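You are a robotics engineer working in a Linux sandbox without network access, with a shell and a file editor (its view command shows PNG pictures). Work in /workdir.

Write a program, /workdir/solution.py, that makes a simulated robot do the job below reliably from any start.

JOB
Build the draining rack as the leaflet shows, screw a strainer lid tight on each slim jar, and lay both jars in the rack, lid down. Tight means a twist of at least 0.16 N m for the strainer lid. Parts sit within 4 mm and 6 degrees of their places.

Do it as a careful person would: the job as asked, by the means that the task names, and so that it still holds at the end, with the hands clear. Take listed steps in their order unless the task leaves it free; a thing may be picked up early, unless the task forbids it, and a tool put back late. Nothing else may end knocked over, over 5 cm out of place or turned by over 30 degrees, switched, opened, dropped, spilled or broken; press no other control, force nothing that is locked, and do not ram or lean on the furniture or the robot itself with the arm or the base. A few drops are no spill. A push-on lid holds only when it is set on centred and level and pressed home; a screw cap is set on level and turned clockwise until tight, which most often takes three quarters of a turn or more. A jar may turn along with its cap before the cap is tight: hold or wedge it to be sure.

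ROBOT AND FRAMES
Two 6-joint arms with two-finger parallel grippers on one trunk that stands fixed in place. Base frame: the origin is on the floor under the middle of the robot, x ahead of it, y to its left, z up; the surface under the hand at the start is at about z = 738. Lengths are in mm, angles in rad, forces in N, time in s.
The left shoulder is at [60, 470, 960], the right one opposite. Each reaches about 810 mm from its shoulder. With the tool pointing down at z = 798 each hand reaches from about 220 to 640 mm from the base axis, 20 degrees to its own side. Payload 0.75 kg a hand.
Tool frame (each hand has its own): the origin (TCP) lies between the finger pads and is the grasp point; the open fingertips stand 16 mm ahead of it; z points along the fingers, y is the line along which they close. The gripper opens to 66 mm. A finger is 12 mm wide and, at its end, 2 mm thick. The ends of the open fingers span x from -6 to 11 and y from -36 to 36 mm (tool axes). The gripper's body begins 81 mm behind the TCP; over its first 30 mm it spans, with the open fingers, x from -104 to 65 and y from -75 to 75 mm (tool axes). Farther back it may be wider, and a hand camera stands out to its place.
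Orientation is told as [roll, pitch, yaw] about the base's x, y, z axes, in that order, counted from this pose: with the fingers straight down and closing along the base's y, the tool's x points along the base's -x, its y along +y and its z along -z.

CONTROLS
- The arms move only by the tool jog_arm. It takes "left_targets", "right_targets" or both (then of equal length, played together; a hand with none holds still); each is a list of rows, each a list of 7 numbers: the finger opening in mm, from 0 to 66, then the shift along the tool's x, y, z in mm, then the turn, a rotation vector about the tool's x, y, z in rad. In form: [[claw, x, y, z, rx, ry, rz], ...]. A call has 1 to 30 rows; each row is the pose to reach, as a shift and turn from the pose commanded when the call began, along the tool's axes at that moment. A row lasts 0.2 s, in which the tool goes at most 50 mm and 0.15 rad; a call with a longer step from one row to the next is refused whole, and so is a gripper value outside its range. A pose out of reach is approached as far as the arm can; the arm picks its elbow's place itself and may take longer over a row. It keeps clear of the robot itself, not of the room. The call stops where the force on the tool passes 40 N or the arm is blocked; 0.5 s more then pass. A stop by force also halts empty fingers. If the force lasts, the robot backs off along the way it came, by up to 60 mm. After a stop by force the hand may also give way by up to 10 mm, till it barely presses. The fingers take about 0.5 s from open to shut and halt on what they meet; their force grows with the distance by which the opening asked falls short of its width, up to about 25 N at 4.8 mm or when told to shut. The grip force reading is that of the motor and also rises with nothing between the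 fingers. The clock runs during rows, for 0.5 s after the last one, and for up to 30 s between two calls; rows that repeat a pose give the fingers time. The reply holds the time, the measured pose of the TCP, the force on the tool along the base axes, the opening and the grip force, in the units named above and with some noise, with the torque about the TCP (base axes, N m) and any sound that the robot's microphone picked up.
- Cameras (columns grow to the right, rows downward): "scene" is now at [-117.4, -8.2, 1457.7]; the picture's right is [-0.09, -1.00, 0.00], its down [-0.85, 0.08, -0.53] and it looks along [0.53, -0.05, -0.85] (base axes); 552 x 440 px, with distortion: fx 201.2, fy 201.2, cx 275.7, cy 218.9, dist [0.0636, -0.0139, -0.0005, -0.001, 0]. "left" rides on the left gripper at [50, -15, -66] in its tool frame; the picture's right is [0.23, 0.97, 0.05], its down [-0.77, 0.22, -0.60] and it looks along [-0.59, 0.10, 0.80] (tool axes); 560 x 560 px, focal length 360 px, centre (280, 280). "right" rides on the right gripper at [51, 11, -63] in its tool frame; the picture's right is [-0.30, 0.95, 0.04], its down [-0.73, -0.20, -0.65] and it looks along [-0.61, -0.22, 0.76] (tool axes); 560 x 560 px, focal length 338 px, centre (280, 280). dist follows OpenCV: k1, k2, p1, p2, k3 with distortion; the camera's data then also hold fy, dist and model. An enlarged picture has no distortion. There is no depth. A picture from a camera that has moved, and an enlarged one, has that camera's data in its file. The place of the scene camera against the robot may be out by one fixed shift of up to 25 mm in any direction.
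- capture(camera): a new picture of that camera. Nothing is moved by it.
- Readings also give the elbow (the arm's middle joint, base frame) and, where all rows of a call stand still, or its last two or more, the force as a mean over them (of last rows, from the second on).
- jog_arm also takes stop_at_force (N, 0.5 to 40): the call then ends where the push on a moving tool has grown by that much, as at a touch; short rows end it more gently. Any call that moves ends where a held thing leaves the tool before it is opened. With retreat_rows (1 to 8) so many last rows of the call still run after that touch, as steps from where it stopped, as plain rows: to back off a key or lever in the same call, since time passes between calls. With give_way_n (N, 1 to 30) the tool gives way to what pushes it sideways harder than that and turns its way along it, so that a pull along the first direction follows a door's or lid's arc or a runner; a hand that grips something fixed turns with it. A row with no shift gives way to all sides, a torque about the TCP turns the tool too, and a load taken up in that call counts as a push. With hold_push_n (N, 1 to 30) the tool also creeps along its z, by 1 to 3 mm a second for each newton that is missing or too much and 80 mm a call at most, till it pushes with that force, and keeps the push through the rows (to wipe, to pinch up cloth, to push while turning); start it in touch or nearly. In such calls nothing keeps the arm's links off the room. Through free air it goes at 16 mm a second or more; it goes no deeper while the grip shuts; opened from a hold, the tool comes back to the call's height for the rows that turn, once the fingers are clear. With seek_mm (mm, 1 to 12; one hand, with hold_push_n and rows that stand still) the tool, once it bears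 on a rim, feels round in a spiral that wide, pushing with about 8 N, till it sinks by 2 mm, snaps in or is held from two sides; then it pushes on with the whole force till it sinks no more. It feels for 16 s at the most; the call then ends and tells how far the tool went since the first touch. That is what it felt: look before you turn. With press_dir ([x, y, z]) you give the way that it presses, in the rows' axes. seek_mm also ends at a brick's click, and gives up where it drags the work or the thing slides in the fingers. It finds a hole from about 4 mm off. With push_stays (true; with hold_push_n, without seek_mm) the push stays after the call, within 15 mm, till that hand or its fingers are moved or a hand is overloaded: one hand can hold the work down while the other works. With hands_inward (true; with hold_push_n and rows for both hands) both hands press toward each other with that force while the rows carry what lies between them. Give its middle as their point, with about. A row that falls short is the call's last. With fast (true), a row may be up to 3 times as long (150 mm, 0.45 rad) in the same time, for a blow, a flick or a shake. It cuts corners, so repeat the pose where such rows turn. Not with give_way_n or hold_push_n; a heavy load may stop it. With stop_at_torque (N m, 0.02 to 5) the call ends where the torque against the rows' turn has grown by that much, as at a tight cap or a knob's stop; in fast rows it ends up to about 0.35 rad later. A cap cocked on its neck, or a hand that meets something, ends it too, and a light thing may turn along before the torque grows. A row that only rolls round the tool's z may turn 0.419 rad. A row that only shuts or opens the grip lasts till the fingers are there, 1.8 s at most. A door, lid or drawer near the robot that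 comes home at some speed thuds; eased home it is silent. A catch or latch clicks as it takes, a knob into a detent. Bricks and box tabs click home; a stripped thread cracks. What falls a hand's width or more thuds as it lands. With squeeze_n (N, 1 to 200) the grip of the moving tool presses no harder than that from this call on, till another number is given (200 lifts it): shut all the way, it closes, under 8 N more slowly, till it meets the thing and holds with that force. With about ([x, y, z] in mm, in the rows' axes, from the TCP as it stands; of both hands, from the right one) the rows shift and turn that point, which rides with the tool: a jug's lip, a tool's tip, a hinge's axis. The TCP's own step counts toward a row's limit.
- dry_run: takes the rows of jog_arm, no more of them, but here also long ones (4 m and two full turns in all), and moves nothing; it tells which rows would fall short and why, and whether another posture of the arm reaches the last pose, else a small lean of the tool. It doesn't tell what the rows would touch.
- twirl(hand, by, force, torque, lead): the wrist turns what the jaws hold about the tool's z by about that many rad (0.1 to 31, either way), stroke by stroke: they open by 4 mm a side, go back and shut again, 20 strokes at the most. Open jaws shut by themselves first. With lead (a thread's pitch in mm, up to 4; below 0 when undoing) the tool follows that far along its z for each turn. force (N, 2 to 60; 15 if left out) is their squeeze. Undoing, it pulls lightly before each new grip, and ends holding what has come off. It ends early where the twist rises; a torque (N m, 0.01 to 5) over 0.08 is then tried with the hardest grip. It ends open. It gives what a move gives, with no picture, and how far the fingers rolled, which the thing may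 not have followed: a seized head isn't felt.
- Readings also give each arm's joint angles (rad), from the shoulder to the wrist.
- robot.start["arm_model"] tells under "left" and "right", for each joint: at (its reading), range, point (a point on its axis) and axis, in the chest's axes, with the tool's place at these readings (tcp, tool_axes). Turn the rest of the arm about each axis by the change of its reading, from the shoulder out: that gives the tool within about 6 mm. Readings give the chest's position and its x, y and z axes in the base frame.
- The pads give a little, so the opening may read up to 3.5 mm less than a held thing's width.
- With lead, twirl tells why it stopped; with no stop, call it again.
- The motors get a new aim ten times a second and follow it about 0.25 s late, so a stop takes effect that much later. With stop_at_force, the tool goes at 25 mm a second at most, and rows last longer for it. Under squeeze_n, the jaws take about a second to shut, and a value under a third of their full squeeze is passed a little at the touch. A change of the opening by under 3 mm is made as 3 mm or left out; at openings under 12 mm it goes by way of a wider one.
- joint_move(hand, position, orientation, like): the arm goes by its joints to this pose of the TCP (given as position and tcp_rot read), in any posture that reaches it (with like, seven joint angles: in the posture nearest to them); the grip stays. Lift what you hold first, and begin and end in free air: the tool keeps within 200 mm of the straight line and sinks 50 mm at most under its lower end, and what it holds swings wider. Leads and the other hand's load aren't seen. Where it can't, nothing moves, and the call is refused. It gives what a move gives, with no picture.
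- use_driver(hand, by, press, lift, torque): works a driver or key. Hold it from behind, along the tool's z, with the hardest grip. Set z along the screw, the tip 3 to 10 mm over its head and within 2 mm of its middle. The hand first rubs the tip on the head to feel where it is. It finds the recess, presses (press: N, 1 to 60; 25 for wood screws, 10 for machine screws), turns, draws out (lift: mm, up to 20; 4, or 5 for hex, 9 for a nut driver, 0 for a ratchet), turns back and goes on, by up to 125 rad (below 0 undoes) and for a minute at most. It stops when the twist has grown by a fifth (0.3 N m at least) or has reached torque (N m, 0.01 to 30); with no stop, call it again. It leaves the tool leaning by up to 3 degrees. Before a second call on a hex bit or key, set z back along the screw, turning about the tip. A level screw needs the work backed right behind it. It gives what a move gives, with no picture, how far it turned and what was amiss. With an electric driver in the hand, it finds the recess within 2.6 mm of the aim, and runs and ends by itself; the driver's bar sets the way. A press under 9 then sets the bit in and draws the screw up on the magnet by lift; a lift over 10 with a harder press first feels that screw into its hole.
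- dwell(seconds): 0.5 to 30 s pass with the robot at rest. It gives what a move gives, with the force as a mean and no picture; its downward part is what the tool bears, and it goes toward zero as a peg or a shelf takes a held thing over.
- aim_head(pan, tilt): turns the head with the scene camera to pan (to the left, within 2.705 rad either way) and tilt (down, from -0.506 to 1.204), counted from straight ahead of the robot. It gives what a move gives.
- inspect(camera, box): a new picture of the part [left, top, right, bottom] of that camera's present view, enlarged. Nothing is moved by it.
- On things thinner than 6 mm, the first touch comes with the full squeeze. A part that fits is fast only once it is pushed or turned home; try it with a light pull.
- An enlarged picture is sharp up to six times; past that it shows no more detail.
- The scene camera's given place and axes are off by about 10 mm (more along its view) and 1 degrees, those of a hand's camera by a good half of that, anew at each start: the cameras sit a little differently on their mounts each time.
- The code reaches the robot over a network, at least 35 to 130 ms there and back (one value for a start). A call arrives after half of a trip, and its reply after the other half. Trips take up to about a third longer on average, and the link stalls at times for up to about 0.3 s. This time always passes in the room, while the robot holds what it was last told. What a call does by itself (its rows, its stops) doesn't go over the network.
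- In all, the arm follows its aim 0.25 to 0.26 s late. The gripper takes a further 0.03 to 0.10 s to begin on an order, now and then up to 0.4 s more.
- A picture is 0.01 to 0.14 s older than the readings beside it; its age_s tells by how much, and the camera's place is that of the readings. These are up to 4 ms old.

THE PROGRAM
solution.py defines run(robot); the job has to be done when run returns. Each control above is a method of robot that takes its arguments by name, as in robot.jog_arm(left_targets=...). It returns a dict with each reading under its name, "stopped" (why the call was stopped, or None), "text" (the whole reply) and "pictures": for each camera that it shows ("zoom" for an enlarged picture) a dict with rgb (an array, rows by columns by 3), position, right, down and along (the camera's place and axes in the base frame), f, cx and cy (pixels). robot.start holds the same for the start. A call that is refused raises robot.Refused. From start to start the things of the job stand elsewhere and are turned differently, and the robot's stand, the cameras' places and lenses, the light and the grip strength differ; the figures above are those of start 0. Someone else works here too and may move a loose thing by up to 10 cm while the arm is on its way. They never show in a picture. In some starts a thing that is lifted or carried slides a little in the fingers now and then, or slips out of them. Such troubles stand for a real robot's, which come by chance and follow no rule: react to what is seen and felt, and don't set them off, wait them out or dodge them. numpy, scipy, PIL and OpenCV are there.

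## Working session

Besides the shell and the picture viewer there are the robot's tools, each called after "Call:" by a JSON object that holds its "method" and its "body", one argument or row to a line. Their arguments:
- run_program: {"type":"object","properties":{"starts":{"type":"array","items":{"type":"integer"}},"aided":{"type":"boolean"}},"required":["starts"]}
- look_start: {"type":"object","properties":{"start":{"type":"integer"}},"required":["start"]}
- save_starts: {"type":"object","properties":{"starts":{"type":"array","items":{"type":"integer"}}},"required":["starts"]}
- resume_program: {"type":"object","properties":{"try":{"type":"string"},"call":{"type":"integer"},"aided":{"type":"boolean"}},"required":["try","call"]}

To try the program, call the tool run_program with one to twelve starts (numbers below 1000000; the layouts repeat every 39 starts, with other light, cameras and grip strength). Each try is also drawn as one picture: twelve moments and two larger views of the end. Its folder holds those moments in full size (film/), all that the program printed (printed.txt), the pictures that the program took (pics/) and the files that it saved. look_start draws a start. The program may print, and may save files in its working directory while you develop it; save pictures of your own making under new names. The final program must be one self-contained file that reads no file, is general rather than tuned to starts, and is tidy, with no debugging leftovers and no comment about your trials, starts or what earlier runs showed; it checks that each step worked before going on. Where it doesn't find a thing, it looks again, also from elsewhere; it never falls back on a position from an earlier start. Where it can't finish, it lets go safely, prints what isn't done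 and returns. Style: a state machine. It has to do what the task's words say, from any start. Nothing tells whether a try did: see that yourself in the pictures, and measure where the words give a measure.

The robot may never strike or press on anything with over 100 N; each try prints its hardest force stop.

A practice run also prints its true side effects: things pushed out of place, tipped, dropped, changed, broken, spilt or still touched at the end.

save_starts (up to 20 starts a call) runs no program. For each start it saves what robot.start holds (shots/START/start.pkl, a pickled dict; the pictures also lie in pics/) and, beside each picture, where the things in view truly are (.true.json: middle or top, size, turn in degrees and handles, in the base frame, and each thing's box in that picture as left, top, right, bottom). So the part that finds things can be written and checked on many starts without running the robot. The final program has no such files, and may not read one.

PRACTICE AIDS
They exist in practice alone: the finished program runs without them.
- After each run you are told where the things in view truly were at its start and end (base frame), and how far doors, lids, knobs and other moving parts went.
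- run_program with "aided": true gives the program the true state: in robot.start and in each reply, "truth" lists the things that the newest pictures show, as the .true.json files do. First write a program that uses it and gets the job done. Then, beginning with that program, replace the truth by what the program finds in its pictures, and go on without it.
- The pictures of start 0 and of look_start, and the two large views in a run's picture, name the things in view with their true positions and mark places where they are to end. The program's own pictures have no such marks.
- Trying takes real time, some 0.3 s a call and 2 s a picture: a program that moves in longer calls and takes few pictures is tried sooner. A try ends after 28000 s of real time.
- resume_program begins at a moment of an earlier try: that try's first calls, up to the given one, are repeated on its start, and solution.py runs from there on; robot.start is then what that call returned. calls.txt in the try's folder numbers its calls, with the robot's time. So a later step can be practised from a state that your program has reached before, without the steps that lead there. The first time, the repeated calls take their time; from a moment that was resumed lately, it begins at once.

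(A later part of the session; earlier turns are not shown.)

```bash
cd /workdir && cat src/60_scene.py src/70_handling.py
```

```text
# ---------------------------------------------------------------- looking at the work

HEAD_TILT = 0.9
AMPLE = 30.0
COUNTS = {'lid': 2, 'jar': 2, 'rail': 3, 'base': 1, 'side': 2, 'rail board': 1, 'jar board': 1}
RESTING = {'lid': doubt((2, 2, 4), (0.7, 0.7, 0)), 'jar': doubt((2, 2, 4), (0.2, 0.2, 0)), 'rail': doubt((2, 2, 5), (0, 2, 3)),
           'base': doubt((2, 2, 0.2), (0.1, 0.1, 3)), 'side': doubt((2, 2, 2), (0.3, 1, 1.5)),
           'rail board': doubt((3, 3, 0.5), (0.1, 0.1, 3)), 'jar board': doubt((3, 3, 0.5), (0.1, 0.1, 3))}
CLEAREST = ('base', 'lid', 'rail', 'side', 'jar', 'jar board', 'rail board')


class Scene:
    """The arms, the cameras and the things, with the means to look at them."""

    def __init__(self, robot):
        self.robot, self.belief = robot, Belief()
        self.left, self.right = self.arms = [Arm(robot, self.belief, hand) for hand in ('left', 'right')]
        self.table = Node(self.belief, None, shift(z=740), doubt((0, 0, 10), 0))
        self.head = self.lens = None
        self.things = []

    def aim_head(self):
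        self.robot.aim_head(pan=0.0, tilt=HEAD_TILT)
        self.robot.dwell(seconds=1.0)
        self.lens = self.robot.capture(camera='scene')['pictures']['scene']
        self.head = Node(self.belief, None, View(self.lens).told, doubt((12, 12, 18), 1.0))

    def add(self, kind, T, deviations):
        self.things.append(Thing(self.belief, kind, self.table, T, deviations))
        return self.things[-1]

    def all(self, *kinds):
        return [thing for thing in self.things if thing.kind in kinds]

    @property
    def base(self):
        return self.all('base')[0]

    def other(self, arm):
        return self.left if arm is self.right else self.right

    def picture(self, arm, points=None, margin=15.0):
        """An enlarged picture round these points, by an arm's camera or (arm None) by the head's."""
        name, camera = (arm.hand, arm.camera) if arm else ('scene', self.head)
        lens = (arm or self).lens
        size = np.array(lens['rgb'].shape[1::-1], float)
        pixels = np.array([(0, 0), size])
        if points is not None:
            seen = apply(inverse(camera.place), points)
            depth = np.maximum(seen[:, 2:], 20.0)
            flat = np.vstack([seen[:, :2] / depth + s * margin / depth for s in (-1, 1)])
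            if lens.get('dist') is not None:
                r2 = (flat ** 2).sum(axis=1, keepdims=True)
                flat = flat * (1 + lens['dist'][0] * r2 + lens['dist'][1] * r2 ** 2)
            pixels = np.clip(flat * lens['f'] + [lens['cx'], lens['cy']], 0, size)
        half = size / 2 * np.clip((np.ptp(pixels, axis=0) / size).max(), 1 / 3 if arm else 1 / 6, 1)
        middle = np.clip((pixels.min(axis=0) + pixels.max(axis=0)) / 2, half, size - half)
        reply = self.robot.inspect(camera=name, box=np.round(np.r_[middle - half, middle + half]).astype(int).tolist())
        view = View(reply['pictures']['zoom'])
        view.arm, view.camera = arm, camera
        if arm:
            view.q = backward(arm.hand, view.told @ inverse(arm.mount))
            arm.tool.moved_to(view.q)
        return self.situate(view)

    def situate(self, view):
        """Notes where a view's camera now stands over the table, and which parts of the robot may hide things."""
        solids = [(PLATFORM, np.eye(4))]
        for arm in self.arms:
            solids += arm.solids()[1:] if arm is view.arm else arm.solids() + [(FOREARM, arm.tool.links()[1])]
        view.place = inverse(self.table.place) @ view.camera.place
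        view.robot = [(shape, inverse(view.camera.place) @ T) for shape, T in solids]
        return view

    def fit(self, view, thing, least=0.5, sighted=None):
        """Seeks a thing near its expected place in a picture and, if it is there, takes the measurement in."""
        guess, spread = sighted or self.belief.relative(thing, view.camera)
        back = inverse(view.camera.place)
        screens = self.situate(view).robot + [(other.shape, back @ other.place) for other in self.things if other is not thing]
        match = Match(view, thing.shape, guess, spread, screens)
        good = match.quality >= least and match.surprise < 6
        if good:
            self.belief.absorb(thing, view.camera, guess, match.information, match.pull)
        return good

    def look(self, arm, *things, margin=15.0):
        """One picture of these things; tells for each whether it was seen."""
        view = self.picture(arm, np.vstack([apply(thing.place, thing.corners) for thing in things]), margin)
        return [self.fit(view, thing) for thing in things]

    def overview(self):
        """The head camera's pictures of the whole work place."""
        z = self.table.at[2]
        return [self.picture(None, np.array([(250, y - 200, z), (250, y + 200, z), (720, y, z + 110)]), 0)
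                for y in (-40, -370, 290)]

    def discover(self, kind, views):
        """Seeks the things of a kind that are not yet known; tells whether all are known now."""
        missing = COUNTS[kind] - len(self.all(kind))
        for view in views:
            camera = view.arm.tool.place_at(view.q) @ view.camera.T if view.arm else self.head.place
            view.place = inverse(self.table.place) @ camera
        known = [(thing.kind, inverse(self.table.place) @ thing.place) for thing in self.things]
        spots = SPOTS
        if 'board' in kind:
            carried = np.mean([thing.at for thing in self.all(kind.split()[0])], axis=0)
            spots = SPOTS[np.linalg.norm(SPOTS[:, :2] - carried[:2], axis=1) < 140]
        found = [self.add(kind, sighting.T, RESTING[kind]) for sighting in sightings(views, kind, missing, known, spots)]
        for thing, seen in [(thing, inverse(self.head.place) @ thing.place) for thing in found]:
            if not any(view.arm for view in views):
                view = min(views, key=lambda view: norm(view.pixels(seen[:3, 3]) - view.size / 2))
                thing.loosen(doubt((40, 40, 0), 0))
                self.fit(view, thing, 0.4, (seen, np.diag(doubt((3, 3, 3), (0.5, 0.5, 2 * (kind not in ROUND))) ** 2)))
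        return len(found) == missing

    def find_fingers(self, arm):
        """Measures how the camera sits on the hand by the outline of the fingers."""
        shape = [Solid(solid.corners + [0, side * arm.width / 2, 0], solid.look, solid.tone)
                 for side in (-1, 1) for solid in FINGERS[side]]
        view = self.picture(arm)
        guess, spread = self.belief.relative(arm.tool, arm.camera)
        match = Match(view, shape, guess, spread)
        if match.quality > 0.7:
            self.belief.absorb(arm.tool, arm.camera, guess, 4 * match.information, 4 * match.pull)
        return match.quality > 0.7

    def gaps(self, points, arm=None, but=()):
        """For each point the distance, up to an ample one, to the things, the fixtures and the other arm."""
        solids = [(solid, np.eye(4)) for solid in PLATFORM + LEAFLET_ZONE]
        for thing in self.things:
            if thing not in but and thing.parent is not (arm and arm.tool):
                solids += zip(thing.shape, repeat(thing.place))
        for other in self.arms:
            if arm and other is not arm:
                solids += [(solid, T) for shape, T in other.solids() + [(FOREARM, other.tool.links()[1])] for solid in shape]
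        gaps = np.full(points.shape[:-1], AMPLE)
        for solid, T in solids:
            near = np.linalg.norm(points - apply(T, solid.centre), axis=-1) < solid.radius + AMPLE
            if near.any():
                gaps[near] = np.minimum(gaps[near], solid.gaps(T, points[near]))
        return gaps

    def room(self, arm, T, width=None, but=(), loaded=True):
        """How far the arm keeps from everything, the table included, when the tool has this pose."""
        points = arm.points(T, width, loaded)
        return min(self.gaps(points, arm, but).min(), points[:, 2].min() - self.table.at[2] + 10)

    def passable(self, arm, poses, width=None, but=(), margin=1.0):
        """How many of these tool poses the arm can take one after the other."""
        before = arm.tool.motor_angles(poses[0])
        for count, T in enumerate(poses):
            q = arm.tool.motor_angles(T)
            if joint_room(q) < 0.07 * margin or np.abs(q - before).max() > 1.5 or self.room(arm, T, width, but) < 4 * margin:
                return count
            before = q
        return len(poses)

    def travel(self, arm, T, speed=35.0):
        """Takes the tool to a pose: straight up as far as needed, across by the joints, and straight down."""
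        start, best = arm.place, None
        wanted = min(AMPLE, self.room(arm, start), self.room(arm, T)) - 3
        for rise in (0, 40, 80, 120, 170, 230):
            top = min(start[2, 3], T[2, 3]) + rise
            high = [within_reach(arm.hand, shift(z=top - end[2, 3]) @ end) if top > end[2, 3] else end for end in (start, T)]
            across = arm.swing_path(*[arm.tool.motor_angles(end) for end in high], speed)
            least = min(self.room(arm, place) for place in [high[0]] + [arm.tool.place_at(q) for q in across])
            if best is None or least > best[0] + 2:
                best = least, arm.line_path(start, high[0], 25.0) + across + arm.line_path(high[1], T, 25.0)
            if least >= (AMPLE - 3 if rise else max(wanted, 8)):
                break
        if best[0] < min(wanted, 5):
            raise Trouble('there is no free way for the %s hand' % arm.hand)
        arm.follow(best[1])

    def park(self, arm):
        sign = SIDE_SIGN[arm.hand]
        T = pose(rot_z(0.5 * sign) @ DOWN, (290, -470 * sign, self.table.at[2] + 270))
        if arm.miss(T) > 25:
            self.travel(arm, T, 45.0)
        arm.anchor()

    def viewpoint(self, arm, target, bearing, slope, distance):
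        """The tool's pose from which its camera looks down at a target along this bearing."""
        sight = rot_z(bearing) @ rot_y(slope) @ EX
        R = rot_z(bearing) @ rot_y(slope - 65 * DEG) @ DOWN
        return within_reach(arm.hand, pose(R, target - distance * sight - R @ arm.mount[:3, 3]))

    def watch(self, arm, target, bearing, slope):
        """Brings an empty hand to where its camera sees the other one's work, as near as is safe."""
        arm.claw = FULL_OPEN
        for distance in range(240, 400, 20):
            T = self.viewpoint(arm, target, bearing, slope, distance)
            if arm.room(T) > 0 and self.room(arm, T @ shift(z=15), FULL_OPEN) > 28:
                return self.travel(arm, T, 45.0)

    def go_round(self, arm, target, stands, height=270.0):
        """Looks at a place from several sides, which also teaches the arm's errors; gives the views."""
        views = []
        for aside, slope in stands:
            bearing = heading(target - SHOULDERS[arm.hand]) + aside * SIDE_SIGN[arm.hand]
            self.travel(arm, self.viewpoint(arm, target, bearing, slope * DEG, height / np.sin(slope * DEG)), 45.0)
            views.append(self.picture(arm))
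            self.review(views[-1:], self.things)
        return views

    def review(self, views, things):
        """Fits things in views that a hand has taken while nothing was moved."""
        for view in views:
            tool, now = view.arm.tool, view.arm.tool.q
            tool.moved_to(view.q)
            for thing in sorted(things, key=lambda thing: CLEAREST.index(thing.kind)):
                if norm(thing.at - view.camera.at) < 520 and 'board' not in thing.kind:
                    self.fit(view, thing)
            tool.moved_to(now)


# ---------------------------------------------------------------- taking and setting down

ON_TABLE = doubt((1, 1, 0.05), (0.03, 0.03, 0.5))


def from_above(point, closing, lean=0.0, depth=0.0):
    """A grip with the fingers down, closing along a heading; `point` lies `depth` ahead of the tool's origin."""
    return pose(rot_z(closing - np.pi / 2) @ DOWN @ rot_y(lean), point) @ shift(x=-3, z=-depth)


def backed_off(T, distance):
    """The tool drawn back along its fingers, and lifted a little if they are level."""
    return shift(z=distance * max(0.5 + T[2, 2], 0)) @ T @ shift(z=-distance)


def flat(T):
    """A pose on the table as x, y and yaw."""
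    return np.r_[T[:2, 3], heading(T[:3, 0])]


def standing(x, y, yaw=0.0, z=0.0):
    return pose(rot_z(yaw), (x, y, z))


def best_of(options, complaint):
    """What follows the score in the option with the highest one."""
    if not options:
        raise Trouble(complaint)
    return max(options, key=lambda option: option[0])[1:]


class Workplace(Scene):
    """A scene in which the hands take, carry and let go of things."""

    def confirm(self, thing, *cameras):
        """Makes sure that a thing is where it is thought to be, and sharpens that."""
        if not any([self.look(camera, thing)[0] for camera in cameras]):
            raise Trouble('the %s is not where it was' % thing.kind)

    def close_in(self, arm, thing, grip, opening, back, helper=None):
        """Brings the open fingers round a thing; `grip` is the tool's pose in its frame."""
        arm.claw = FULL_OPEN
        self.travel(arm, backed_off(thing.place @ grip, back))
        thing.loosen(RESTING[thing.kind] / 3)
        self.confirm(thing, helper, arm)
        arm.claw = opening
        for distance in (back - 15, 0):
            arm.reach(backed_off(thing.place @ grip, distance), 10.0, 1.5, 1)
            self.confirm(thing, helper, arm)
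        if arm.miss(thing.place @ grip) > 1.2:
            arm.reach(thing.place @ grip, 4.0, 1.2, 2)

    def shut(self, arm, thing, width):
        arm.grip(0.0)
        if not -4.5 < arm.width - width < 2.5:
            raise Trouble('the fingers did not close on the %s' % thing.kind)

    def pick_up(self, arm, thing, width, rise):
        """Shuts the fingers on a thing, lifts it and sees how it sits in them."""
        self.shut(arm, thing, width)
        thing.hand_over(arm.tool)
        arm.load = thing
        arm.line(within_reach(arm.hand, shift(z=rise) @ arm.place), 6.0, free=False)
        thing.loosen(doubt(1.5, 2))
        self.confirm(thing, None, arm)

    def measure(self, cameras, load, *targets):
        """Looks at a held thing and at the things that are to take it."""
        load.loosen(doubt(0.3, 0.4))
        for target in targets:
            target.loosen(RESTING[target.kind] / 8)
        seen = False
        for camera in cameras:
            view = self.picture(camera, apply(load.place, load.corners), 35.0)
            for target in targets:
                self.fit(view, target)
            seen |= self.fit(view, load)
        if not seen:
            raise Trouble('the %s is not where the hand should have it' % load.kind)

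    def set_down(self, arm, T):
        """Stands the held thing at a place, turned whichever way suits the arm."""
        options = []
        for spin in np.arange(0, 360, 12) * DEG:
            goal = arm.bringing(T @ pose(rot_z(spin)))
            if min(arm.room(goal), arm.room(backed_off(goal, 70))) > 0.07:
                room = min(self.room(arm, backed_off(goal, way), FULL_OPEN, loaded=False) for way in (0, 30, 60))
                options.append((min(room, 15) - 3 * norm(to_twist(inverse(arm.place) @ goal)[3:]), T @ pose(rot_z(spin))))
        T, = best_of(options, 'the %s cannot be set down there' % arm.load.kind)
        self.travel(arm, arm.bringing(shift(z=8) @ T))
        self.measure((None, arm), arm.load)
        arm.line(arm.bringing(shift(z=-2) @ T), 3.0, free=False)

    def let_go(self, arm, opening, back):
        """Opens the fingers and draws them straight back."""
        if arm.load:
            arm.load.hand_over(self.table)
            arm.load.loosen(doubt(1, 1))
            arm.load = None
        arm.grip(opening)
        arm.line(within_reach(arm.hand, backed_off(arm.place, back)), 10.0, free=False)
```

```bash
cd /workdir && cat src/72_base.py src/74_sides.py src/76_rails.py
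```

```text
# ---------------------------------------------------------------- drawing the base to where both hands reach it

RACK_PLACE = np.array([297.0, -50.0, np.pi / 2])
BASE_EDGE = np.array([complex(x, y) for x in range(-110, 111, 22) for y in range(-85, 86, 17)
                      if abs(x) == 110 or abs(y) == 85] + [complex(x, -97) for x in (-30, 0, 30)])
Hold = namedtuple('Hold', 'point closing width lever')  # `lever` is the torque it bears per unit of the base's drag
BASE_HOLDS = ([Hold(complex(x, y), 0, 26.0, 40.0) for x in (-97, 97) for y in (-52, 0, 52)]
              + [Hold(complex(x, y), np.pi / 2, 3.0, 18.0) for x in (-55, 0, 55) for y in (-83.5, 83.5) if x or y > 0]
              + [Hold(-89.5j, np.pi / 2, 15.0, 25.0)])
FRICTION_RADIUS = 75.0


def base_is_placed(base):
    x, y, yaw = flat(base.place) - RACK_PLACE
    return -20 < x < 12 and abs(y) < 25 and abs(wrap(yaw)) < 6 * DEG


class SlidePlan:
    """From every place of the base, the cheapest way to the rack's place: clear of things, with few and easy grips."""
    CELL, FIRST, SHAPE = np.array([15, 15, 7.5 * DEG]), np.array([-1, -9, 0]), (24, 24, 48)
    NEW_GRIP = 120.0

    def __init__(self, scene, base, grips):
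        cells = np.indices(self.SHAPE).reshape(3, -1).T
        self.places = RACK_PLACE + (cells + self.FIRST) * self.CELL
        self.grips = [None] + grips
        middles, spins, count = self.places[:, :2] @ [1, 1j], np.exp(1j * self.places[:, 2]), len(cells)
        floor = np.stack(np.meshgrid(np.arange(0, 900, 4), np.arange(-500, 500, 4), scene.table.at[2] + [5, RIM_TOP],
                                     indexing='ij'), axis=-1)
        free = np.where(floor[..., 0] > 230, scene.gaps(floor, but=[base]), AMPLE).min(axis=-1)
        edge = (middles[:, None] + spins[:, None] * BASE_EDGE + 2 + 502j) / 4
        crowding = 6 * np.maximum(1 - free[edge.real.astype(int), edge.imag.astype(int)].min(axis=1) / 26, 0) ** 2
        links = []
        for layer, (arm, hold) in list(enumerate(self.grips))[1:]:
            spots = middles + spins * hold.point
            reach = np.abs(spots - complex(*SHOULDERS[arm.hand][:2]))
            usable = (reach < 625) & (spots.real > 255) & (crowding < 9)
            for tall in scene.all('jar', 'side'):
                usable &= np.abs(spots - complex(*tall.at[:2])) > 100
            here = np.flatnonzero(usable)
            strain = 1 + crowding ** 2 + crowding + np.maximum(reach - 580, 0) / 40
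            links.append((here, layer * count + here, np.full(len(here), self.NEW_GRIP)))
            for step in np.indices((3, 3, 3)).reshape(3, -1).T[:13] - 1:
                there = np.ravel_multi_index((cells[here] + step).T, self.SHAPE, mode=('clip', 'clip', 'wrap'))
                move, angle = complex(*(step * self.CELL)[:2]), step[2] * self.CELL[2]
                length = np.hypot(abs(move), FRICTION_RADIUS * angle)
                offset = spins[here] * np.exp(0.5j * angle) * hold.point
                lever = (FRICTION_RADIUS ** 2 * angle - (offset.conj() * move).imag) / length
                cost = length * (strain[here] + (lever / hold.lever) ** 2)
                valid = usable[there] & (cells[there] - cells[here] == step)[:, :2].all(axis=1)
                links.append((layer * count + here[valid], layer * count + there[valid], cost[valid]))
        starts, ends, costs = map(np.concatenate, zip(*links))
        graph = csr_matrix((costs, (starts, ends)), shape=(len(self.grips) * count,) * 2)
        self.onward = dijkstra(graph, directed=False, indices=self.cell(RACK_PLACE), return_predecessors=True)[1]

    def cell(self, place):
        index = np.round((place - RACK_PLACE) / self.CELL).astype(int) - self.FIRST
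        return np.ravel_multi_index(index, self.SHAPE, mode=('clip', 'clip', 'wrap'))

    def leg(self, place):
        """The next arm and hold, and the places through which they take the base."""
        node, count, route = self.onward[self.cell(place)], len(self.places), []
        if node < 0:
            raise Trouble('no hand gets at the base')
        arm, hold = self.grips[node // count]
        while node >= count:
            route.append(self.places[node % count])
            node = self.onward[node]
        route = np.array([place] + route[1:])
        route[:, 2] = np.unwrap(route[:, 2])
        route[1:-1] = (route[:-2] + route[1:-1] + route[2:]) / 3
        return arm, hold, route


def next_slide(scene, base):
    """An arm, its hold on the base, the hand's pose there, and the route as far as it gets with that."""
    grips = list(product(scene.arms, BASE_HOLDS))
    while grips:
        arm, hold, route = SlidePlan(scene, base, grips).leg(flat(base.place))
        options = []
        for lean, roll in product((0, -0.17, 0.17, -0.35, 0.35), (0, np.pi)):
            grip = from_above((hold.point.real, hold.point.imag, 9 + 4 * abs(lean)), hold.closing + roll, lean, 16)
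            poses = [base.place @ grip @ shift(z=-55)] + [scene.table.place @ standing(*place) @ grip for place in route]
            options.append((scene.passable(arm, poses, hold.width + 16, [base]) - 1, grip))
        count, grip = max(options, key=lambda option: option[0])
        if count >= min(len(route), 4):
            return arm, hold, grip, route[:count]
        grips.remove((arm, hold))
    raise Trouble('no hand gets at the base')


def draw_base(scene):
    base = scene.base
    for arm in scene.arms:
        scene.park(arm)
    arm, hold, grip, route = next_slide(scene, base)
    scene.close_in(arm, base, grip, hold.width + 16, 55)
    scene.shut(arm, base, hold.width)
    for stretch in np.array_split(route[1:], (len(route) + 2) // 3) + [route[-1:]]:
        held = standing(*flat(inverse(base.place) @ arm.place @ inverse(grip)), 1.0) @ grip
        poses = [arm.place] + [scene.table.place @ standing(*place) @ held for place in stretch]
        if angle_between(held[:3, 1], grip[:3, 1]) > 22 * DEG or scene.passable(arm, poses, None, [base], 0) < len(poses):
            break
        arm.follow([arm.tool.motor_angles(blend(A, B, share)) for A, B in zip(poses, poses[1:]) for share in (0.33, 0.67, 1)],
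                   free=False)
        base.put(scene.table, standing(*flat(arm.place @ inverse(held))), doubt((5, 5, 0.7), (0.4, 0.4, 3)))
        if not any([scene.look(camera, base, margin=30)[0] for camera in (None, arm)]):
            raise Trouble('the base did not follow the hand')
    scene.let_go(arm, hold.width + 20, 50)
    base.put(scene.table, standing(*flat(base.place)), 2 * ON_TABLE)
    scene.confirm(base, None)


# ---------------------------------------------------------------- standing the sides in their slots

SIDE_HOLDS = ((25, 46), (32, 58), (0, 42), (38, 72), (38, 82), (-20, 36), (57, 82), (-54, 30))
SLOTS = (-SLOT_X, SLOT_X)
SLOT_DEPTH = SLOT_TOP - TRAY_FLOOR
FOOT = np.array([(0, 64.0, 0), (0, -64.0, 0)])


def foot_offsets(side, base, slot):
    """How far the foot's corners, first the one under the high end, are from their places in a slot."""
    return apply(inverse(base.place) @ side.place, FOOT) - FOOT - (slot, 0, TRAY_FLOOR)


def outward_lean(side, base, slot):
    return np.arcsin(side.place[:3, 2] @ base.place[:3, 0]) * np.sign(slot)


def slotted(scene):
    """For each slot the side that stands in it, or None."""
    base = scene.base
    return {slot: next((side for side in scene.all('side') if np.abs(foot_offsets(side, base, slot)).max() < 2.8
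                        and abs(outward_lean(side, base, slot)) < 5.5 * DEG), None) for slot in SLOTS}


def side_pose(slot, height=0.0, inset=0.0, tilt=0.0, across=0.0):
    """A side's pose on the base, leaning a little inward, by the place of the foot corner under its high end."""
    R = rot_y(-np.sign(slot) * DEG) @ rot_x(-tilt * DEG)
    return pose(R, (slot + across, 64 - inset, TRAY_FLOOR + height)) @ shift(y=-64)


def next_slot(scene):
    return next(slot for slot, side in slotted(scene).items() if not side or side is scene.right.load)


def side_grip(scene, sides, slot):
    """The side, and the grip on it, that leave the fingers most room."""
    arm, options = scene.right, []
    for side, (rank, (y, z)), roll in product(sides, enumerate(SIDE_HOLDS), (0, np.pi)):
        for lean in (0, -0.2, 0.2):
            grip = from_above((0, y, z), roll, lean, 16)
            if min(arm.room(T @ grip @ shift(z=-70)) for T in (side.place, scene.base.place @ side_pose(slot))) > 0.07:
                room = scene.room(arm, side.place @ grip, 15, [side])
                options.append((min(room, 4) - 0.4 * rank - 0.1 * roll - abs(lean), side, grip))
                break
    return best_of(options, 'the hand does not get at a side')


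def take_side(scene):
    scene.park(scene.left)
    loose = [side for side in scene.all('side') if side not in slotted(scene).values()]
    side, grip = side_grip(scene, loose, next_slot(scene))
    scene.close_in(scene.right, side, grip, 15, 70)
    scene.pick_up(scene.right, side, 5, 35)


def slot_side(scene):
    """Lets one foot corner find the slot, slides it to the slot's end and tips the side down."""
    arm, base, side, slot = scene.right, scene.base, scene.right.load, next_slot(scene)

    def move(*place, push=0.0):
        arm.line(arm.bringing(base.place @ side_pose(slot, *place)), 3.0, free=False, push=-push * EZ)
        scene.measure((scene.left, None, arm), side, base)
        return foot_offsets(side, base, slot)

    scene.travel(arm, arm.bringing(base.place @ side_pose(slot, SLOT_DEPTH + 15, 8, 7)))
    scene.watch(scene.left, apply(base.place, (slot, 0, 45)), -90 * DEG, 40 * DEG)
    scene.measure((scene.left, None, arm), side, base)
    corner = move(SLOT_DEPTH + 4, 8, 7)[0]
    for attempt in range(6):
        corner = move(3, 8, 7, -0.5 * attempt * np.sign(corner[0]))[0]
        if corner[2] < SLOT_DEPTH - 3 and abs(corner[0]) < 2.5:
            break
    else:
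        raise Trouble('the side does not find its slot')
    move(0.5, 1, 6)
    feet = move(0, 0, 0, push=3)
    for attempt in range(4):
        if feet[:, 2].max() < 1.8:
            break
        feet = move(0, (1 + attempt) * (1 if feet[0, 2] > feet[1, 2] else -1), 0, push=4)
    if slotted(scene)[slot] is not side:
        raise Trouble('the side does not go down into its slot')
    leave_side(scene, side, slot)


def leave_side(scene, side, slot):
    arm, base = scene.right, scene.base
    for push in (10, 0):
        arm.line(arm.bringing(base.place @ side_pose(slot)), 3.0, free=False, push=-push * EZ)
    scene.let_go(arm, 24, 70)
    side.loosen(doubt(0.5, (0.3, 2, 0.3)))
    scene.measure((scene.left, None, arm), side, base)


def splayed(scene):
    """The slots whose sides lean outward so far that the rails' end caps would land on them."""
    return [slot for slot, side in slotted(scene).items() if outward_lean(side, scene.base, slot) > 1.3 * DEG]


def right_side(scene):
    slot = splayed(scene)[0]
    scene.park(scene.left)
    side, grip = side_grip(scene, [slotted(scene)[slot]], slot)
    scene.close_in(scene.right, side, grip, 20, 70)
    scene.pick_up(scene.right, side, 5, 0)
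    leave_side(scene, side, slot)


# ---------------------------------------------------------------- laying the rails into the notches

RAIL_LEANS = np.array([0, -10, 10, -20, 20, -30, 30]) * DEG


def rail_seat(scene, notch):
    """The pose of a rail that lies in this notch of both sides as they stand."""
    y, z = NOTCHES[notch]
    a, b = [apply(side.place, (0, y, z - 0.3)) for side in slotted(scene).values()]
    return frame((a + b) / 2, EZ, np.cross(EZ, b - a))


def rail_offsets(scene, rail, notch):
    """How far the rail's ends are from their places in a notch."""
    ends = np.array([(-SLOT_X, 0, 0), (SLOT_X, 0, 0)])
    found = apply(inverse(rail_seat(scene, notch)) @ rail.place, ends)
    return found[np.argsort(found[:, 0])] - ends


def notched(scene):
    """For each notch, from the lowest up, the rail that lies in it, or None."""
    return [next((rail for rail in scene.all('rail') if (np.abs(rail_offsets(scene, rail, notch)) < (8, 2.5, 2.2)).all()), None)
            for notch in range(len(NOTCHES))]


def take_rail(scene):
    arm, options = scene.left, []
    scene.park(scene.right)
    loose = [rail for rail in scene.all('rail') if rail not in notched(scene)]
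    for rail, lean, roll in product(loose, RAIL_LEANS, (-np.pi / 2, np.pi / 2)):
        level = frame(rail.at, EZ, np.cross(EZ, rail.place[:3, 0]))
        T = level @ pose(rot_x(lean)) @ from_above((0, 0, 0), roll, 0, 6)
        ease = min(arm.room(T), arm.room(T @ shift(z=-55)))
        if ease > 0.07:
            room = scene.room(arm, T, 24, [rail])
            options.append((min(room, 5) + 8 * min(ease, 0.25) - 3 * abs(lean) + 0.2 * T[1, 0], rail, inverse(rail.place) @ T))
    rail, grip = best_of(options, 'the hand does not get at a rail')
    scene.close_in(arm, rail, grip, 24, 55)
    scene.pick_up(arm, rail, 10, 30)


def lay_rail(scene):
    arm, base, rail, options = scene.left, scene.base, scene.left.load, []
    notch = next(k for k, lying in enumerate(notched(scene)) if lying in (None, rail))
    scene.park(scene.right)
    scene.look(None, base, *scene.all('side'))
    for spin, flip in product(np.arange(0, 360, 8) * DEG, (0, np.pi)):
        lie = pose(rot_z(flip) @ rot_x(spin))
        T = arm.bringing(rail_seat(scene, notch) @ shift(z=25) @ lie)
        if T[2, 2] < -0.8 and arm.room(T) > 0.07:
            options.append((min(scene.room(arm, T), 5) + 20 * min(arm.room(T), 0.25) - 10 * T[2, 2] + 0.2 * T[1, 0], lie))
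    lie, = best_of(options, 'the hand does not get at the notches')

    def goal(height, aside=(0, 0)):
        seat = rail_seat(scene, notch)
        centring = np.clip(apply(inverse(seat), base.at)[0], -1.5, 1.5)
        return arm.bringing(seat @ shift(centring + aside[0], aside[1], height) @ lie)

    def measure():
        scene.measure((scene.right, None, arm), rail, base, *scene.all('side'))
        return rail_offsets(scene, rail, notch)

    scene.travel(arm, goal(35))
    scene.watch(scene.right, apply(rail_seat(scene, notch), (-30, 0, 0)), 105 * DEG, 35 * DEG)
    for height in (22, 14):
        measure()
        arm.reach(goal(height), 4.0, tries=2)
    off = measure()
    for attempt in range(4):
        arm.line(goal(-1.5, -attempt * np.clip(off.mean(axis=0)[:2], -1, 1)), 3.0, free=False)
        off = measure()
        if notched(scene)[notch] is rail:
            break
    else:
        raise Trouble('the rail does not go down into its notches')
    arm.line(goal(-0.5), 3.0, free=False)
    scene.let_go(arm, 22, 50)
    measure()
```

```bash
cd /workdir && cat src/78_jars.py src/90_job.py dev/harness.py dev/again.py dev/rd.py
```

```text
# ---------------------------------------------------------------- closing the jars and laying them in the rack

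JAR_WIDTH, LID_WIDTH = 2 * JAR_RADIUS, 2 * LID_RADIUS
HOLD_HEIGHT = 76.0


def from_beside(bearing, pitch, height):
    """A grip round an upright axis, the hand pointing along a bearing and pitched down, its camera below."""
    return pose(rot_z(bearing) @ rot_y(pitch - np.pi / 2) @ DOWN, (0, 0, height))


def upright(thing):
    """A frame that stands like a round thing and is not turned."""
    return frame(thing.at, thing.place[:3, 2], EY)


def free_round(scene, kind, x, y, but=()):
    """How much room a thing would have if it stood there."""
    return scene.gaps(CLOUDS[kind] + (x, y, scene.table.at[2]), but=but).min()


def steadying_grip(bearing=-90 * DEG):
    return from_beside(bearing, 2.5 * DEG, HOLD_HEIGHT + 1)


def station(scene, jar):
    """A place where the left hand can hold a jar while the right one turns over it."""
    options = []
    for x, y in product(range(440, 490, 8), range(-85, -10, 8)):
        T = scene.table.place @ shift(x, y)
        if scene.right.room(T @ from_above((0, 0, 150), np.pi / 2)) > 0.05:
            room = min(scene.room(scene.left, T @ steadying_grip() @ shift(z=-back), FULL_OPEN, [jar]) for back in (0, 12))
            reach = norm((T[:3, 3] - SHOULDERS['right'])[:2])
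            options.append((min(room, free_round(scene, 'jar', x, y, [jar]), 16) - reach / 20, T))
    return best_of(options, 'there is no place to close a jar')[0]


def round_grip(scene, arm, things, pitches, height, back):
    """Of upright round things the one, and the grip on it, that leave the hand most room."""
    options = []
    for thing, (rank, pitch), bearing in product(things, enumerate(pitches), np.arange(0, 360, 12) * DEG):
        T = upright(thing) @ from_beside(bearing, pitch * DEG, height)
        ease = min(arm.room(T), arm.room(T @ shift(z=-back)))
        if ease > 0.07:
            room = min(scene.room(arm, T @ shift(z=-way), FULL_OPEN, [thing]) for way in (0, back / 2))
            aside = abs(wrap(bearing - heading(thing.at - SHOULDERS[arm.hand])))
            options.append((min(room, 12) + 12 * min(ease, 0.25) - 1.5 * rank - aside, thing, inverse(thing.place) @ T))
    return best_of(options, 'the hand does not get at a %s' % things[0].kind)


def take_jar(scene):
    scene.park(scene.left)
    jar, grip = round_grip(scene, scene.right, scene.all('jar'), (70, 60, 80, 50), 76, 70)
    scene.close_in(scene.right, jar, grip, FULL_OPEN, 70)
    scene.pick_up(scene.right, jar, JAR_WIDTH, 12)


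def stand_jar(scene):
    scene.set_down(scene.right, station(scene, scene.right.load))
    scene.let_go(scene.right, FULL_OPEN, 70)


def hold_jar(scene):
    jar = min(scene.all('jar'), key=lambda jar: norm(jar.at[:2] - (450, -45)))
    scene.watch(scene.right, jar.at + 60 * EZ, 75 * DEG, 45 * DEG)
    scene.close_in(scene.left, jar, inverse(jar.place) @ upright(jar) @ steadying_grip(), FULL_OPEN, 55, scene.right)
    scene.pick_up(scene.left, jar, JAR_WIDTH, 0)


def take_lid(scene):
    lid, grip = round_grip(scene, scene.right, scene.all('lid'), (90,), 18.5, 50)
    scene.close_in(scene.right, lid, grip @ shift(x=-3), FULL_OPEN, 50)
    scene.pick_up(scene.right, lid, LID_WIDTH, 30)


def set_lid(scene):
    arm, lid, jar = scene.right, scene.right.load, scene.left.load
    spins = [(-abs(arm.tool.motor_angles(arm.bringing(jar.place @ standing(0, 0, spin, 120)))[5] + 2.2), spin)
             for spin in np.arange(0, 360, 10) * DEG]
    spin, = best_of(spins, '')

    def goal(height):
        return arm.bringing(jar.place @ standing(0, 0, spin, height))

    def measure():
        scene.measure((scene.left, None, arm), lid, jar)
        off = inverse(jar.place) @ lid.place
        log('LID', off[:3, 3], off[:2, 2] / DEG, 'jar', jar.at, jar.place[:2, 2] / DEG, 'M', arm.reply['right_torque'], 'F', arm.reply['right_force'], arm.width, arm.tool.q[5] / DEG)

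    scene.travel(arm, goal(128))
    for height in (118, 112):
        measure()
        arm.reach(goal(height), 4.0, tries=2)
    measure()
    arm.line(goal(100), 2.0, free=False, push=-3 * EZ)
    measure()
    for k in range(15):
        spin -= 20 * DEG
        arm.line(goal(99.5), 25.0, free=False, push=-4 * EZ)
        measure()
    1 / 0


# ---------------------------------------------------------------- the job as a state machine

class Job:
    def __init__(self, robot):
        self.robot, self.scene = robot, Workplace(robot)

    def survey(self):
        scene = self.scene
        for arm in scene.arms:
            arm.anchor()
            scene.park(arm)
        scene.aim_head()
        views = scene.overview()
        for kind in ('lid', 'jar', 'rail', 'base'):
            scene.discover(kind, views)
        for arm, kinds in ((scene.left, ['rail']), (scene.right, ['lid', 'jar'])):
            scene.park(scene.other(arm))
            scene.find_fingers(arm)
            scene.go_round(arm, scene.all('base')[0].at, ((0, 52), (-0.7, 44), (0.7, 58)))
            scene.go_round(arm, np.mean([thing.at for thing in scene.all(*kinds)], axis=0), ((1.7, 65), (0, 62), (-1.7, 65)))
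        for kind in ('rail board', 'jar board'):
            scene.discover(kind, views)
        middle = np.mean([thing.at for thing in scene.all('lid', 'jar')], axis=0)
        for board in scene.all('jar board'):
            if apply(inverse(board.place), middle)[0] > 0:
                board.T = board.T @ pose(rot_z(np.pi))
            middle = apply(board.place, (92, 0, 45))
        close = scene.go_round(scene.right, middle, ((-1, 60), (0.7, 55), (-0.2, 62)), 230.0)
        scene.discover('side', close + views[1:2])
        scene.review(close, scene.all('side'))
        return 'decide'

    def decide(self):
        scene = self.scene
        if scene.right.load:
            return {'side': 'slot_side', 'jar': 'stand_jar', 'lid': 'set_lid'}[scene.right.load.kind]
        if scene.left.load:
            return {'rail': 'lay_rail', 'jar': 'take_lid'}[scene.left.load.kind]
        if not any(slotted(scene).values()) and not base_is_placed(scene.base):
            return 'draw_base'
        if not all(slotted(scene).values()):
            return 'take_side'
        if not all(notched(scene)):
            return 'right_side' if splayed(scene) else 'take_rail'
        if any(norm(jar.at[:2] - (450, -45)) < 60 for jar in scene.all('jar')):
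            return 'hold_jar'
        return 'take_jar'

    def run(self, state='survey'):
        while state != 'done':
            state = self.step(state)

    def step(self, state):
        if hasattr(self, state):
            return getattr(self, state)()
        globals()[state](self.scene)
        return 'decide'


def run(robot):
    Job(robot).run()

# ======== dev harness
import pickle, time, os, traceback
np.set_printoptions(precision=2,suppress=True,linewidth=200)
class Dev:
    n=0; truth=[]; view=None; im=None; t0=time.time(); t=0; quiet=False
class Spy:
    def __init__(s,robot): s._r=robot; s.start=robot.start; s.Refused=robot.Refused; Dev.truth=robot.start.get('truth') or []; os.makedirs('ov',exist_ok=True); record('start',{},robot.start)
    def __getattr__(s,name):
        f=getattr(s._r,name)
        def g(**kw):
            try: r=f(**kw)
            except s.Refused as e: log('REFUSED',name,e); record(name,kw,str(e)); raise
            record(name,kw,r); Dev.n+=1; Dev.t=r.get('t',Dev.t)
            if r.get('truth') and kw.get('camera')=='scene': Dev.truth=r['truth']
            if r.get('stopped'): log('STOPPED',r['stopped'])
            for l in r['text'].split('\n'):
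                if not l.startswith(('t:','left_','right_','chest','head','taken','stopped')) and 'joints allow' not in l and 'times; it has' not in l: log('TEXT',l)
            return r
        return g
def log(*a):
    with open('log.txt','a') as f: print(f'[{Dev.n} {Dev.t:.0f}s/{time.time()-Dev.t0:.0f}]',*a,file=f)
def tw(T): return to_twist(T)/[1,1,1,DEG,DEG,DEG]
_Match=Match
class Match(_Match):
    def __init__(s,view,shape,guess,spread,others=()):
        s.surprise=0
        _Match.__init__(s,view,shape,guess,spread,others)
        if Dev.quiet: return
        if Dev.view is not view: Dev.view=view; Dev.im=np.ascontiguousarray((255*(view.rgb[:,:,::-1]/255)**0.7).astype(np.uint8))
        o=s.outline; sup=s.support if s.quality else np.zeros(len(o))
        for u,w in zip(view.pixels(apply(s.T,o.points)),sup): cv2.circle(Dev.im,tuple(int(round(x*16)) for x in u),12,(0,255,255) if w>.4 else (0,0,255),-1,cv2.LINE_AA,4)
        arm=getattr(view,'arm',None)
        cv2.imwrite(f'ov/{Dev.n:04d}.jpg',Dev.im[::-1,::-1] if arm else Dev.im)
        kind=[k for k in SHAPES if SHAPES[k][0] is shape[0]]
        log('  match',arm.hand if arm else 'scene',*kind,f'n={len(o)} q={s.quality:.2f} s={s.surprise:.1f}',tw(inverse(guess)@s.T))
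NAMES={'rack base':'base','rack side':'side','rack rail':'rail','slim jar':'jar','strainer lid':'lid','jar board':'jar board','rail board':'rail board'}
def true_pose(t):
    k=NAMES[t['name']];R=rot_z(t['yaw']*DEG);foot=t['centre'][:2]+t['foot_top_z'][:1]
    if k=='base': return pose(R,foot)@shift(y=6)
    if k=='rail': return pose(R@rot_z(np.pi/2),t['centre'])
    return pose(R if k not in('jar','lid') else np.eye(3),foot)
def from_truth(sc):
    tz=[t for t in Dev.truth if t['name']=='rack base'][0]['foot_top_z'][0]
    for t in Dev.truth:
        if t['name'] in NAMES:
            k=NAMES[t['name']]
            sc.add(k,shift(z=-tz)@true_pose(t),{'rail':doubt((8,8,3),(0,2,2)),'jar':doubt((8,8,.5),(.1,.1,0)),'lid':doubt((8,8,.5),(.2,.2,0))}.get(k,doubt((8,8,.5),(.1,.1,2))))
def compare(sc,*things):
    for th in things or sc.things:
        c=apply(th.place,(th.corners.min(0)+th.corners.max(0))/2)
        ts=[t for t in Dev.truth if NAMES.get(t['name'])==th.kind]
        if ts:
            t=min(ts,key=lambda t:norm(c-t['centre']));log('  truth',th.kind,t['centre'],t['yaw'],t['tilt'],'est-true',c-t['centre'],round(heading(th.place[:3,0])/DEG,1))

def record(name,kw,r):
    if getattr(Dev,'offline',0): return
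    if isinstance(r,dict) and r.get('pictures'): r=dict(r,pictures={k:dict(p,rgb=cv2.imencode('.png',p['rgb'])[1]) for k,p in r['pictures'].items()})
    with open('rec.pkl','ab') as f: pickle.dump((name,kw,r),f)
class _P(pickle.Pickler):
    def persistent_id(s,o):
        if isinstance(o,type) and globals().get(o.__name__) is o: return 'c',o.__name__
        if type(o) is Spy: return 'r',0
        if type(o) is list:
            for k,v in SHAPES.items():
                if v is o: return 's',k
class _U(pickle.Unpickler):
    def persistent_load(s,p): return globals()[p[1]] if p[0]=='c' else s.robot if p[0]=='r' else SHAPES[p[1]]
RESUME=None;STOP=None
_step=Job.step
def step(job,state):
    log('STATE',state)
    with open(f'job{Dev.n}.pkl','wb') as f: _P(f).dump((job,state))
    if state==STOP: return 'done'
    return _step(job,state)
Job.step=step
def run(robot):
    robot=Spy(robot)
    if RESUME:
        u=_U(open('/workdir/runs/%s/job%d.pkl'%RESUME,'rb'));u.robot=robot;job,state=u.load();Dev.n=RESUME[1]
    else: job,state=Job(robot),'survey'
    Dev.job=job
    try: job.run(state)
    except Exception: log(traceback.format_exc());print('EXC',traceback.format_exc()[-200:])
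    for th in job.scene.things: log('END',th.kind,th.at,round(heading(th.place[:3,0])/DEG,1))

def logged(name,fmt):
    f=globals()[name]
    def g(*a,**k):
        r=f(*a,**k)
        if traceback.extract_stack(limit=2)[0].name in ('move','measure'): log(name.upper(),*fmt(r,*a))
        return r
    globals()[name]=g
logged('foot_offsets',lambda r,*a:(r.ravel(),'lean %.1f'%(outward_lean(*a)/DEG)))
logged('rail_offsets',lambda r,sc,rail,n:(r.ravel(),'in base',apply(inverse(sc.base.place),rail.at),[round(outward_lean(s,sc.base,k)/DEG,1).item() for k,s in slotted(sc).items()]))
"""offline replay of a recorded run: again(run[,from_call]) ; output in /tmp/w"""
import glob,pickle,sys,os
for f in sorted(glob.glob('/workdir/src/*.py'))+['/workdir/dev/harness.py']: exec(compile(open(f).read(),f,'exec'))
class End(BaseException): pass
def records(run):
    out=[]
    with open(f'/workdir/runs/{run}/rec.pkl','rb') as f:
        while True:
            try: out.append(pickle.load(f))
            except EOFError: return out
def dec(r): return dict(r,pictures={k:dict(p,rgb=cv2.imdecode(p['rgb'],1)) for k,p in r['pictures'].items()}) if r.get('pictures') else r
class Tape:
    class Refused(Exception): pass
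    def __init__(s,rec): s.start=dec(rec[0][2]);s.rec=rec[1:];s.until=10**9
    def __getattr__(s,name):
        def g(**kw):
            if not s.rec or s.rec[0][0]!=name or Dev.n>=s.until or kw.get('camera')!=s.rec[0][1].get('camera'): raise End(f'{Dev.n} {name}')
            r=s.rec.pop(0)[2]
            if isinstance(r,str): raise s.Refused(r)
            return dec(r)
        return g
def load(run,n=0,until=10**9):
    Dev.offline=1;os.makedirs('/tmp/w/ov',exist_ok=True);os.chdir('/tmp/w');open('log.txt','w')
    t=Tape(records(run));t.until=until;first=min(int(f.split('job')[-1][:-4]) for f in glob.glob(f'/workdir/runs/{run}/job*.pkl'))
    robot=Spy(t);k=n-first
    while k:
        r=t.rec.pop(0);k-=not isinstance(r[2],str)
        if isinstance(r[2],dict) and r[2].get('truth') and r[1].get('camera')=='scene': Dev.truth=r[2]['truth']
    u=_U(open(f'/workdir/runs/{run}/job{n}.pkl','rb'));u.robot=robot;Dev.n=n
    return u.load()
def again(run,n=0,until=10**9):
    job,state=load(run,n,until);Dev.job=job
    try: job.run(state)
    except End as e: print('tape ends',e)
    return job
if __name__=='__main__': again(sys.argv[1],*map(int,sys.argv[2:]))
"""readings: rd.py run hand from to"""
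from again import *
run,h,a,b=sys.argv[1],sys.argv[2],int(sys.argv[3]),int(sys.argv[4])
first=min(int(f.split('job')[-1][:-4]) for f in glob.glob(f'/workdir/runs/{run}/job*.pkl'))
for n,(name,kw,r) in enumerate([x for x in records(run) if not isinstance(x[2],str)],first):
    if a<=n<=b and name!='inspect' and (h+'_targets' in kw or name!='jog_arm'):
        print(n,r['t'],len(kw.get(h+'_targets',[])),r[h+'_position'],'F',r[h+'_force'],'M',r[h+'_torque'],'w',r[h+'_gripper_width'],r[h+'_grip_force'],r.get('sound') or '')
```

View /workdir/start0/pics/000_scene.png

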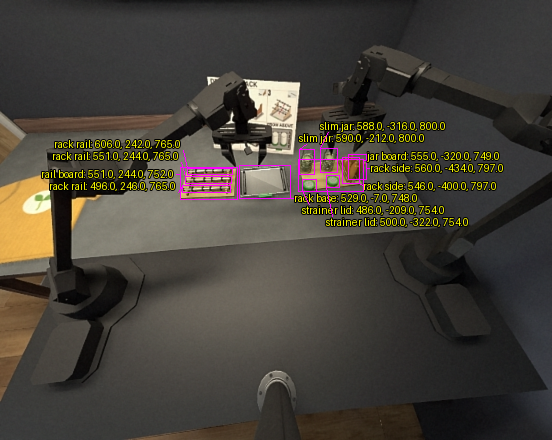

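```bash
cd /workdir && ls runs | tail -20; ls runs/017_start8 runs/017_start8/film; ls pics | head -50; cat runs/017_start8/log.txt | grep -v match | head -90
```

```text
011_start4
011_start5
011_start8
012_start10
012_start11
012_start4
012_start42
012_start45
012_start48
012_start5
012_start8
013_start0
013_start1
013_start5
013_start8
014_start5
014_start8
015_start8
016_start8
017_start8
runs/017_start8:
calls.txt
film
film.png
job386.pkl
log.txt
ov
pics
printed.txt
rec.pkl
solution.py

runs/017_start8/film:
00_452s.png
01_478s.png
02_478s.png
03_504s.png
04_504s.png
05_531s.png
06_531s.png
07_562s.png
08_562s.png
09_592s.png
10_592s.png
11_609s.png
a.png
ail.png
b.png
c.png
ide.png
jar.png
lid.png
[386 0s/50] STATE set_lid
[391 526s/64] LID [  0.35  -0.26 129.12] [-0.58 -0.13] M 0.0 -0.03 F 1.1 56.7 -138.6 0.00
[397 531s/71] LID [ -0.67   0.01 113.7 ] [-0.03 -0.11] M -0.01 -0.08 F -0.1 56.7 -138.6 0.02
[401 534s/77] LID [  0.32   0.34 101.49] [ 0.25 -0.02] M 0.0 -0.09 F 3.5 56.7 -138.5 -0.00
[405 541s/87] LID [ 0.7   0.58 99.61] [ 0.31 -0.58] M 0.05 0.0 F 3.1 56.7 1.3 0.27
[409 548s/97] LID [ 0.52  0.53 97.85] [-0.36 -0.63] M 0.08 -0.08 F 0.3 56.7 141.3 0.17
[417 563s/115] LID [ 0.57 -0.26 98.45] [0.33 0.14] M 0.01 -0.08 F -0.2 55.4 -137.8 -0.07
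[418 565s/117] LID [ 0.09 -0.13 98.12] [-0.12 -0.15] M 0.05 0.01 F 1.0 55.3 -129.7 0.17
[419 567s/119] LID [ 0.31 -0.28 97.75] [ 0.   -0.16] M 0.05 -0.05 F 3.5 55.3 -121.5 0.14
[420 568s/121] LID [ 0.46 -0.32 97.55] [ 0.17 -0.09] M 0.01 -0.08 F 1.3 55.3 -113.7 0.21
[421 569s/123] LID [ 0.49 -0.45 97.53] [-0.12 -0.01] M 0.05 -0.03 F 5.5 55.3 -105.4 0.14
[422 571s/124] LID [ 0.6  -0.43 97.37] [ 0.06 -0.03] M 0.05 -0.13 F 2.4 55.3 -97.5 0.20
[423 572s/126] LID [ 0.93 -0.37 97.15] [-0.   -0.02] M 0.02 -0.03 F 2.9 55.3 -89.4 0.18
[424 573s/128] LID [ 0.87 -0.38 97.03] [ 0.11 -0.01] M 0.04 -0.04 F 1.3 55.3 -81.5 0.22
[425 575s/130] LID [ 0.64 -0.54 96.94] [-0.05  0.01] M 0.07 -0.02 F 4.0 55.3 -73.0 0.09
[426 576s/132] LID [ 0.6  -0.68 97.02] [0.1  0.13] M 0.05 -0.1 F 3.1 55.3 -65.1 0.12
[427 578s/134] LID [ 0.5  -0.68 97.02] [0.03 0.03] M 0.04 -0.07 F 2.4 55.3 -57.1 0.15
[428 579s/136] LID [ 0.72 -0.65 96.82] [0.15 0.26] M 0.04 -0.05 F 0.4 55.3 -49.2 0.17
[429 580s/137] LID [ 0.33 -0.88 96.81] [0.02 0.01] M 0.05 0.0 F -1.1 55.3 -41.4 0.24
[430 582s/139] LID [ 0.32 -0.98 96.7 ] [0.14 0.11] M 0.04 -0.02 F 0.8 55.3 -33.0 0.12
[431 583s/141] LID [ 0.3  -0.54 96.59] [ 0.11 -0.01] M 0.05 0.0 F 2.0 55.3 -25.2 0.18
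[432 584s/143] LID [ 0.32 -0.4  96.48] [0.21 0.07] M 0.07 0.04 F 0.2 55.3 -16.8 0.08
[433 586s/145] LID [ 0.06 -0.91 96.58] [-0.11 -0.12] M 0.03 0.02 F -4.3 55.3 -9.1 0.14
[434 587s/146] LID [ 0.16 -0.68 96.47] [ 0.02 -0.04] M 0.06 -0.07 F 1.8 55.3 -1.2 0.17
[435 588s/148] LID [ 0.36 -0.26 96.17] [0.27 0.17] M 0.11 -0.08 F 1.9 55.3 6.4 0.27
[436 590s/150] LID [ 0.14 -0.3  96.06] [0.15 0.11] M 0.13 -0.08 F -1.7 55.3 13.9 0.40
[437 591s/152] LID [-0.23 -0.51 96.26] [ 0.09 -0.01] M 0.23 -0.21 F -2.0 55.3 21.3 0.58
[438 592s/154] LID [-0.54 -0.6  96.15] [0.19 0.24] M 0.3 -0.24 F 0.5 55.3 29.0 0.63
[439 594s/156] LID [-1.16 -0.17 96.25] [-0.01 -0.04] M 0.54 -0.47 F -1.7 55.3 35.2 1.14
[440 596s/159] LID [-2.27  2.41 96.06] [0.28 0.13] M 0.46 -0.5 F 0.8 55.3 43.7 0.97
[441 598s/163] LID [-5.37  3.35 95.79] [0.27 0.04] M 0.51 -0.43 F -4.4 55.3 51.3 1.07
[442 600s/166] LID [-6.76  4.95 98.31] [0.39 0.1 ] M 0.53 -0.39 F -7.6 55.3 59.7 0.94
[443 602s/169] LID [-7.95  7.59 96.73] [ 0.18 -0.16] M 0.73 -0.58 F -1.5 55.3 66.2 1.36
[444 605s/173] LID [-10.04   8.85  96.75] [ 0.39 -0.23] M 0.49 -0.45 F -6.1 55.3 75.1 1.07
[445 607s/176] LID [-10.73  11.56  96.57] [ 0.23 -0.44] M 0.61 -0.52 F -3.2 55.3 82.4 1.26
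[446 609s/179] LID [-11.95  11.78  96.28] [ 0.23 -0.33] M 0.56 -0.62 F -3.5 55.4 90.6 1.16
[449 609s/181] LID [ 1.08 21.94 96.24] [ 0.44 -0.27] M 0.56 -0.62 F -3.5 55.4 90.7 1.15
[449 609s/181] Traceback (most recent call last):
  File "solution.py", line 1826, in run
    try: job.run(state)
         ~~~~~~~^^^^^^^
  File "solution.py", line 1733, in run
    state = self.step(state)
  File "solution.py", line 1818, in step
    return _step(job,state)
  File "solution.py", line 1738, in step
    globals()[state](self.scene)
    ~~~~~~~~~~~~~~~~^^^^^^^^^^^^
  File "solution.py", line 1878, in set_lid
    1/0
    ~^~
ZeroDivisionError: division by zero

[449 609s/181] END lid [439.09 -72.1  829.23] -66.8
[449 609s/181] END lid [ 520.28 -328.68  740.46] 0.0
[449 609s/181] END jar [ 631.18 -303.76  739.98] 0.0
[449 609s/181] END jar [438.67 -94.67 733.13] -2.1
[449 609s/181] END rail [249.19 -46.88 831.09] 90.1
[449 609s/181] END rail [283.54 -46.8  795.44] 90.1
[449 609s/181] END rail [337.2  -47.84 778.84] 90.0
[449 609s/181] END base [295.2  -46.84 731.98] 90.0
[449 609s/181] END rail board [572.1  239.19 732.14] 89.4
[449 609s/181] END jar board [ 571.9  -306.36  732.15] -89.2
[449 609s/181] END side [295.3   43.08 738.04] 90.2
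[449 609s/181] END side [ 294.89 -136.52  737.76] 89.7
```

View /workdir/runs/016_start8/film.png

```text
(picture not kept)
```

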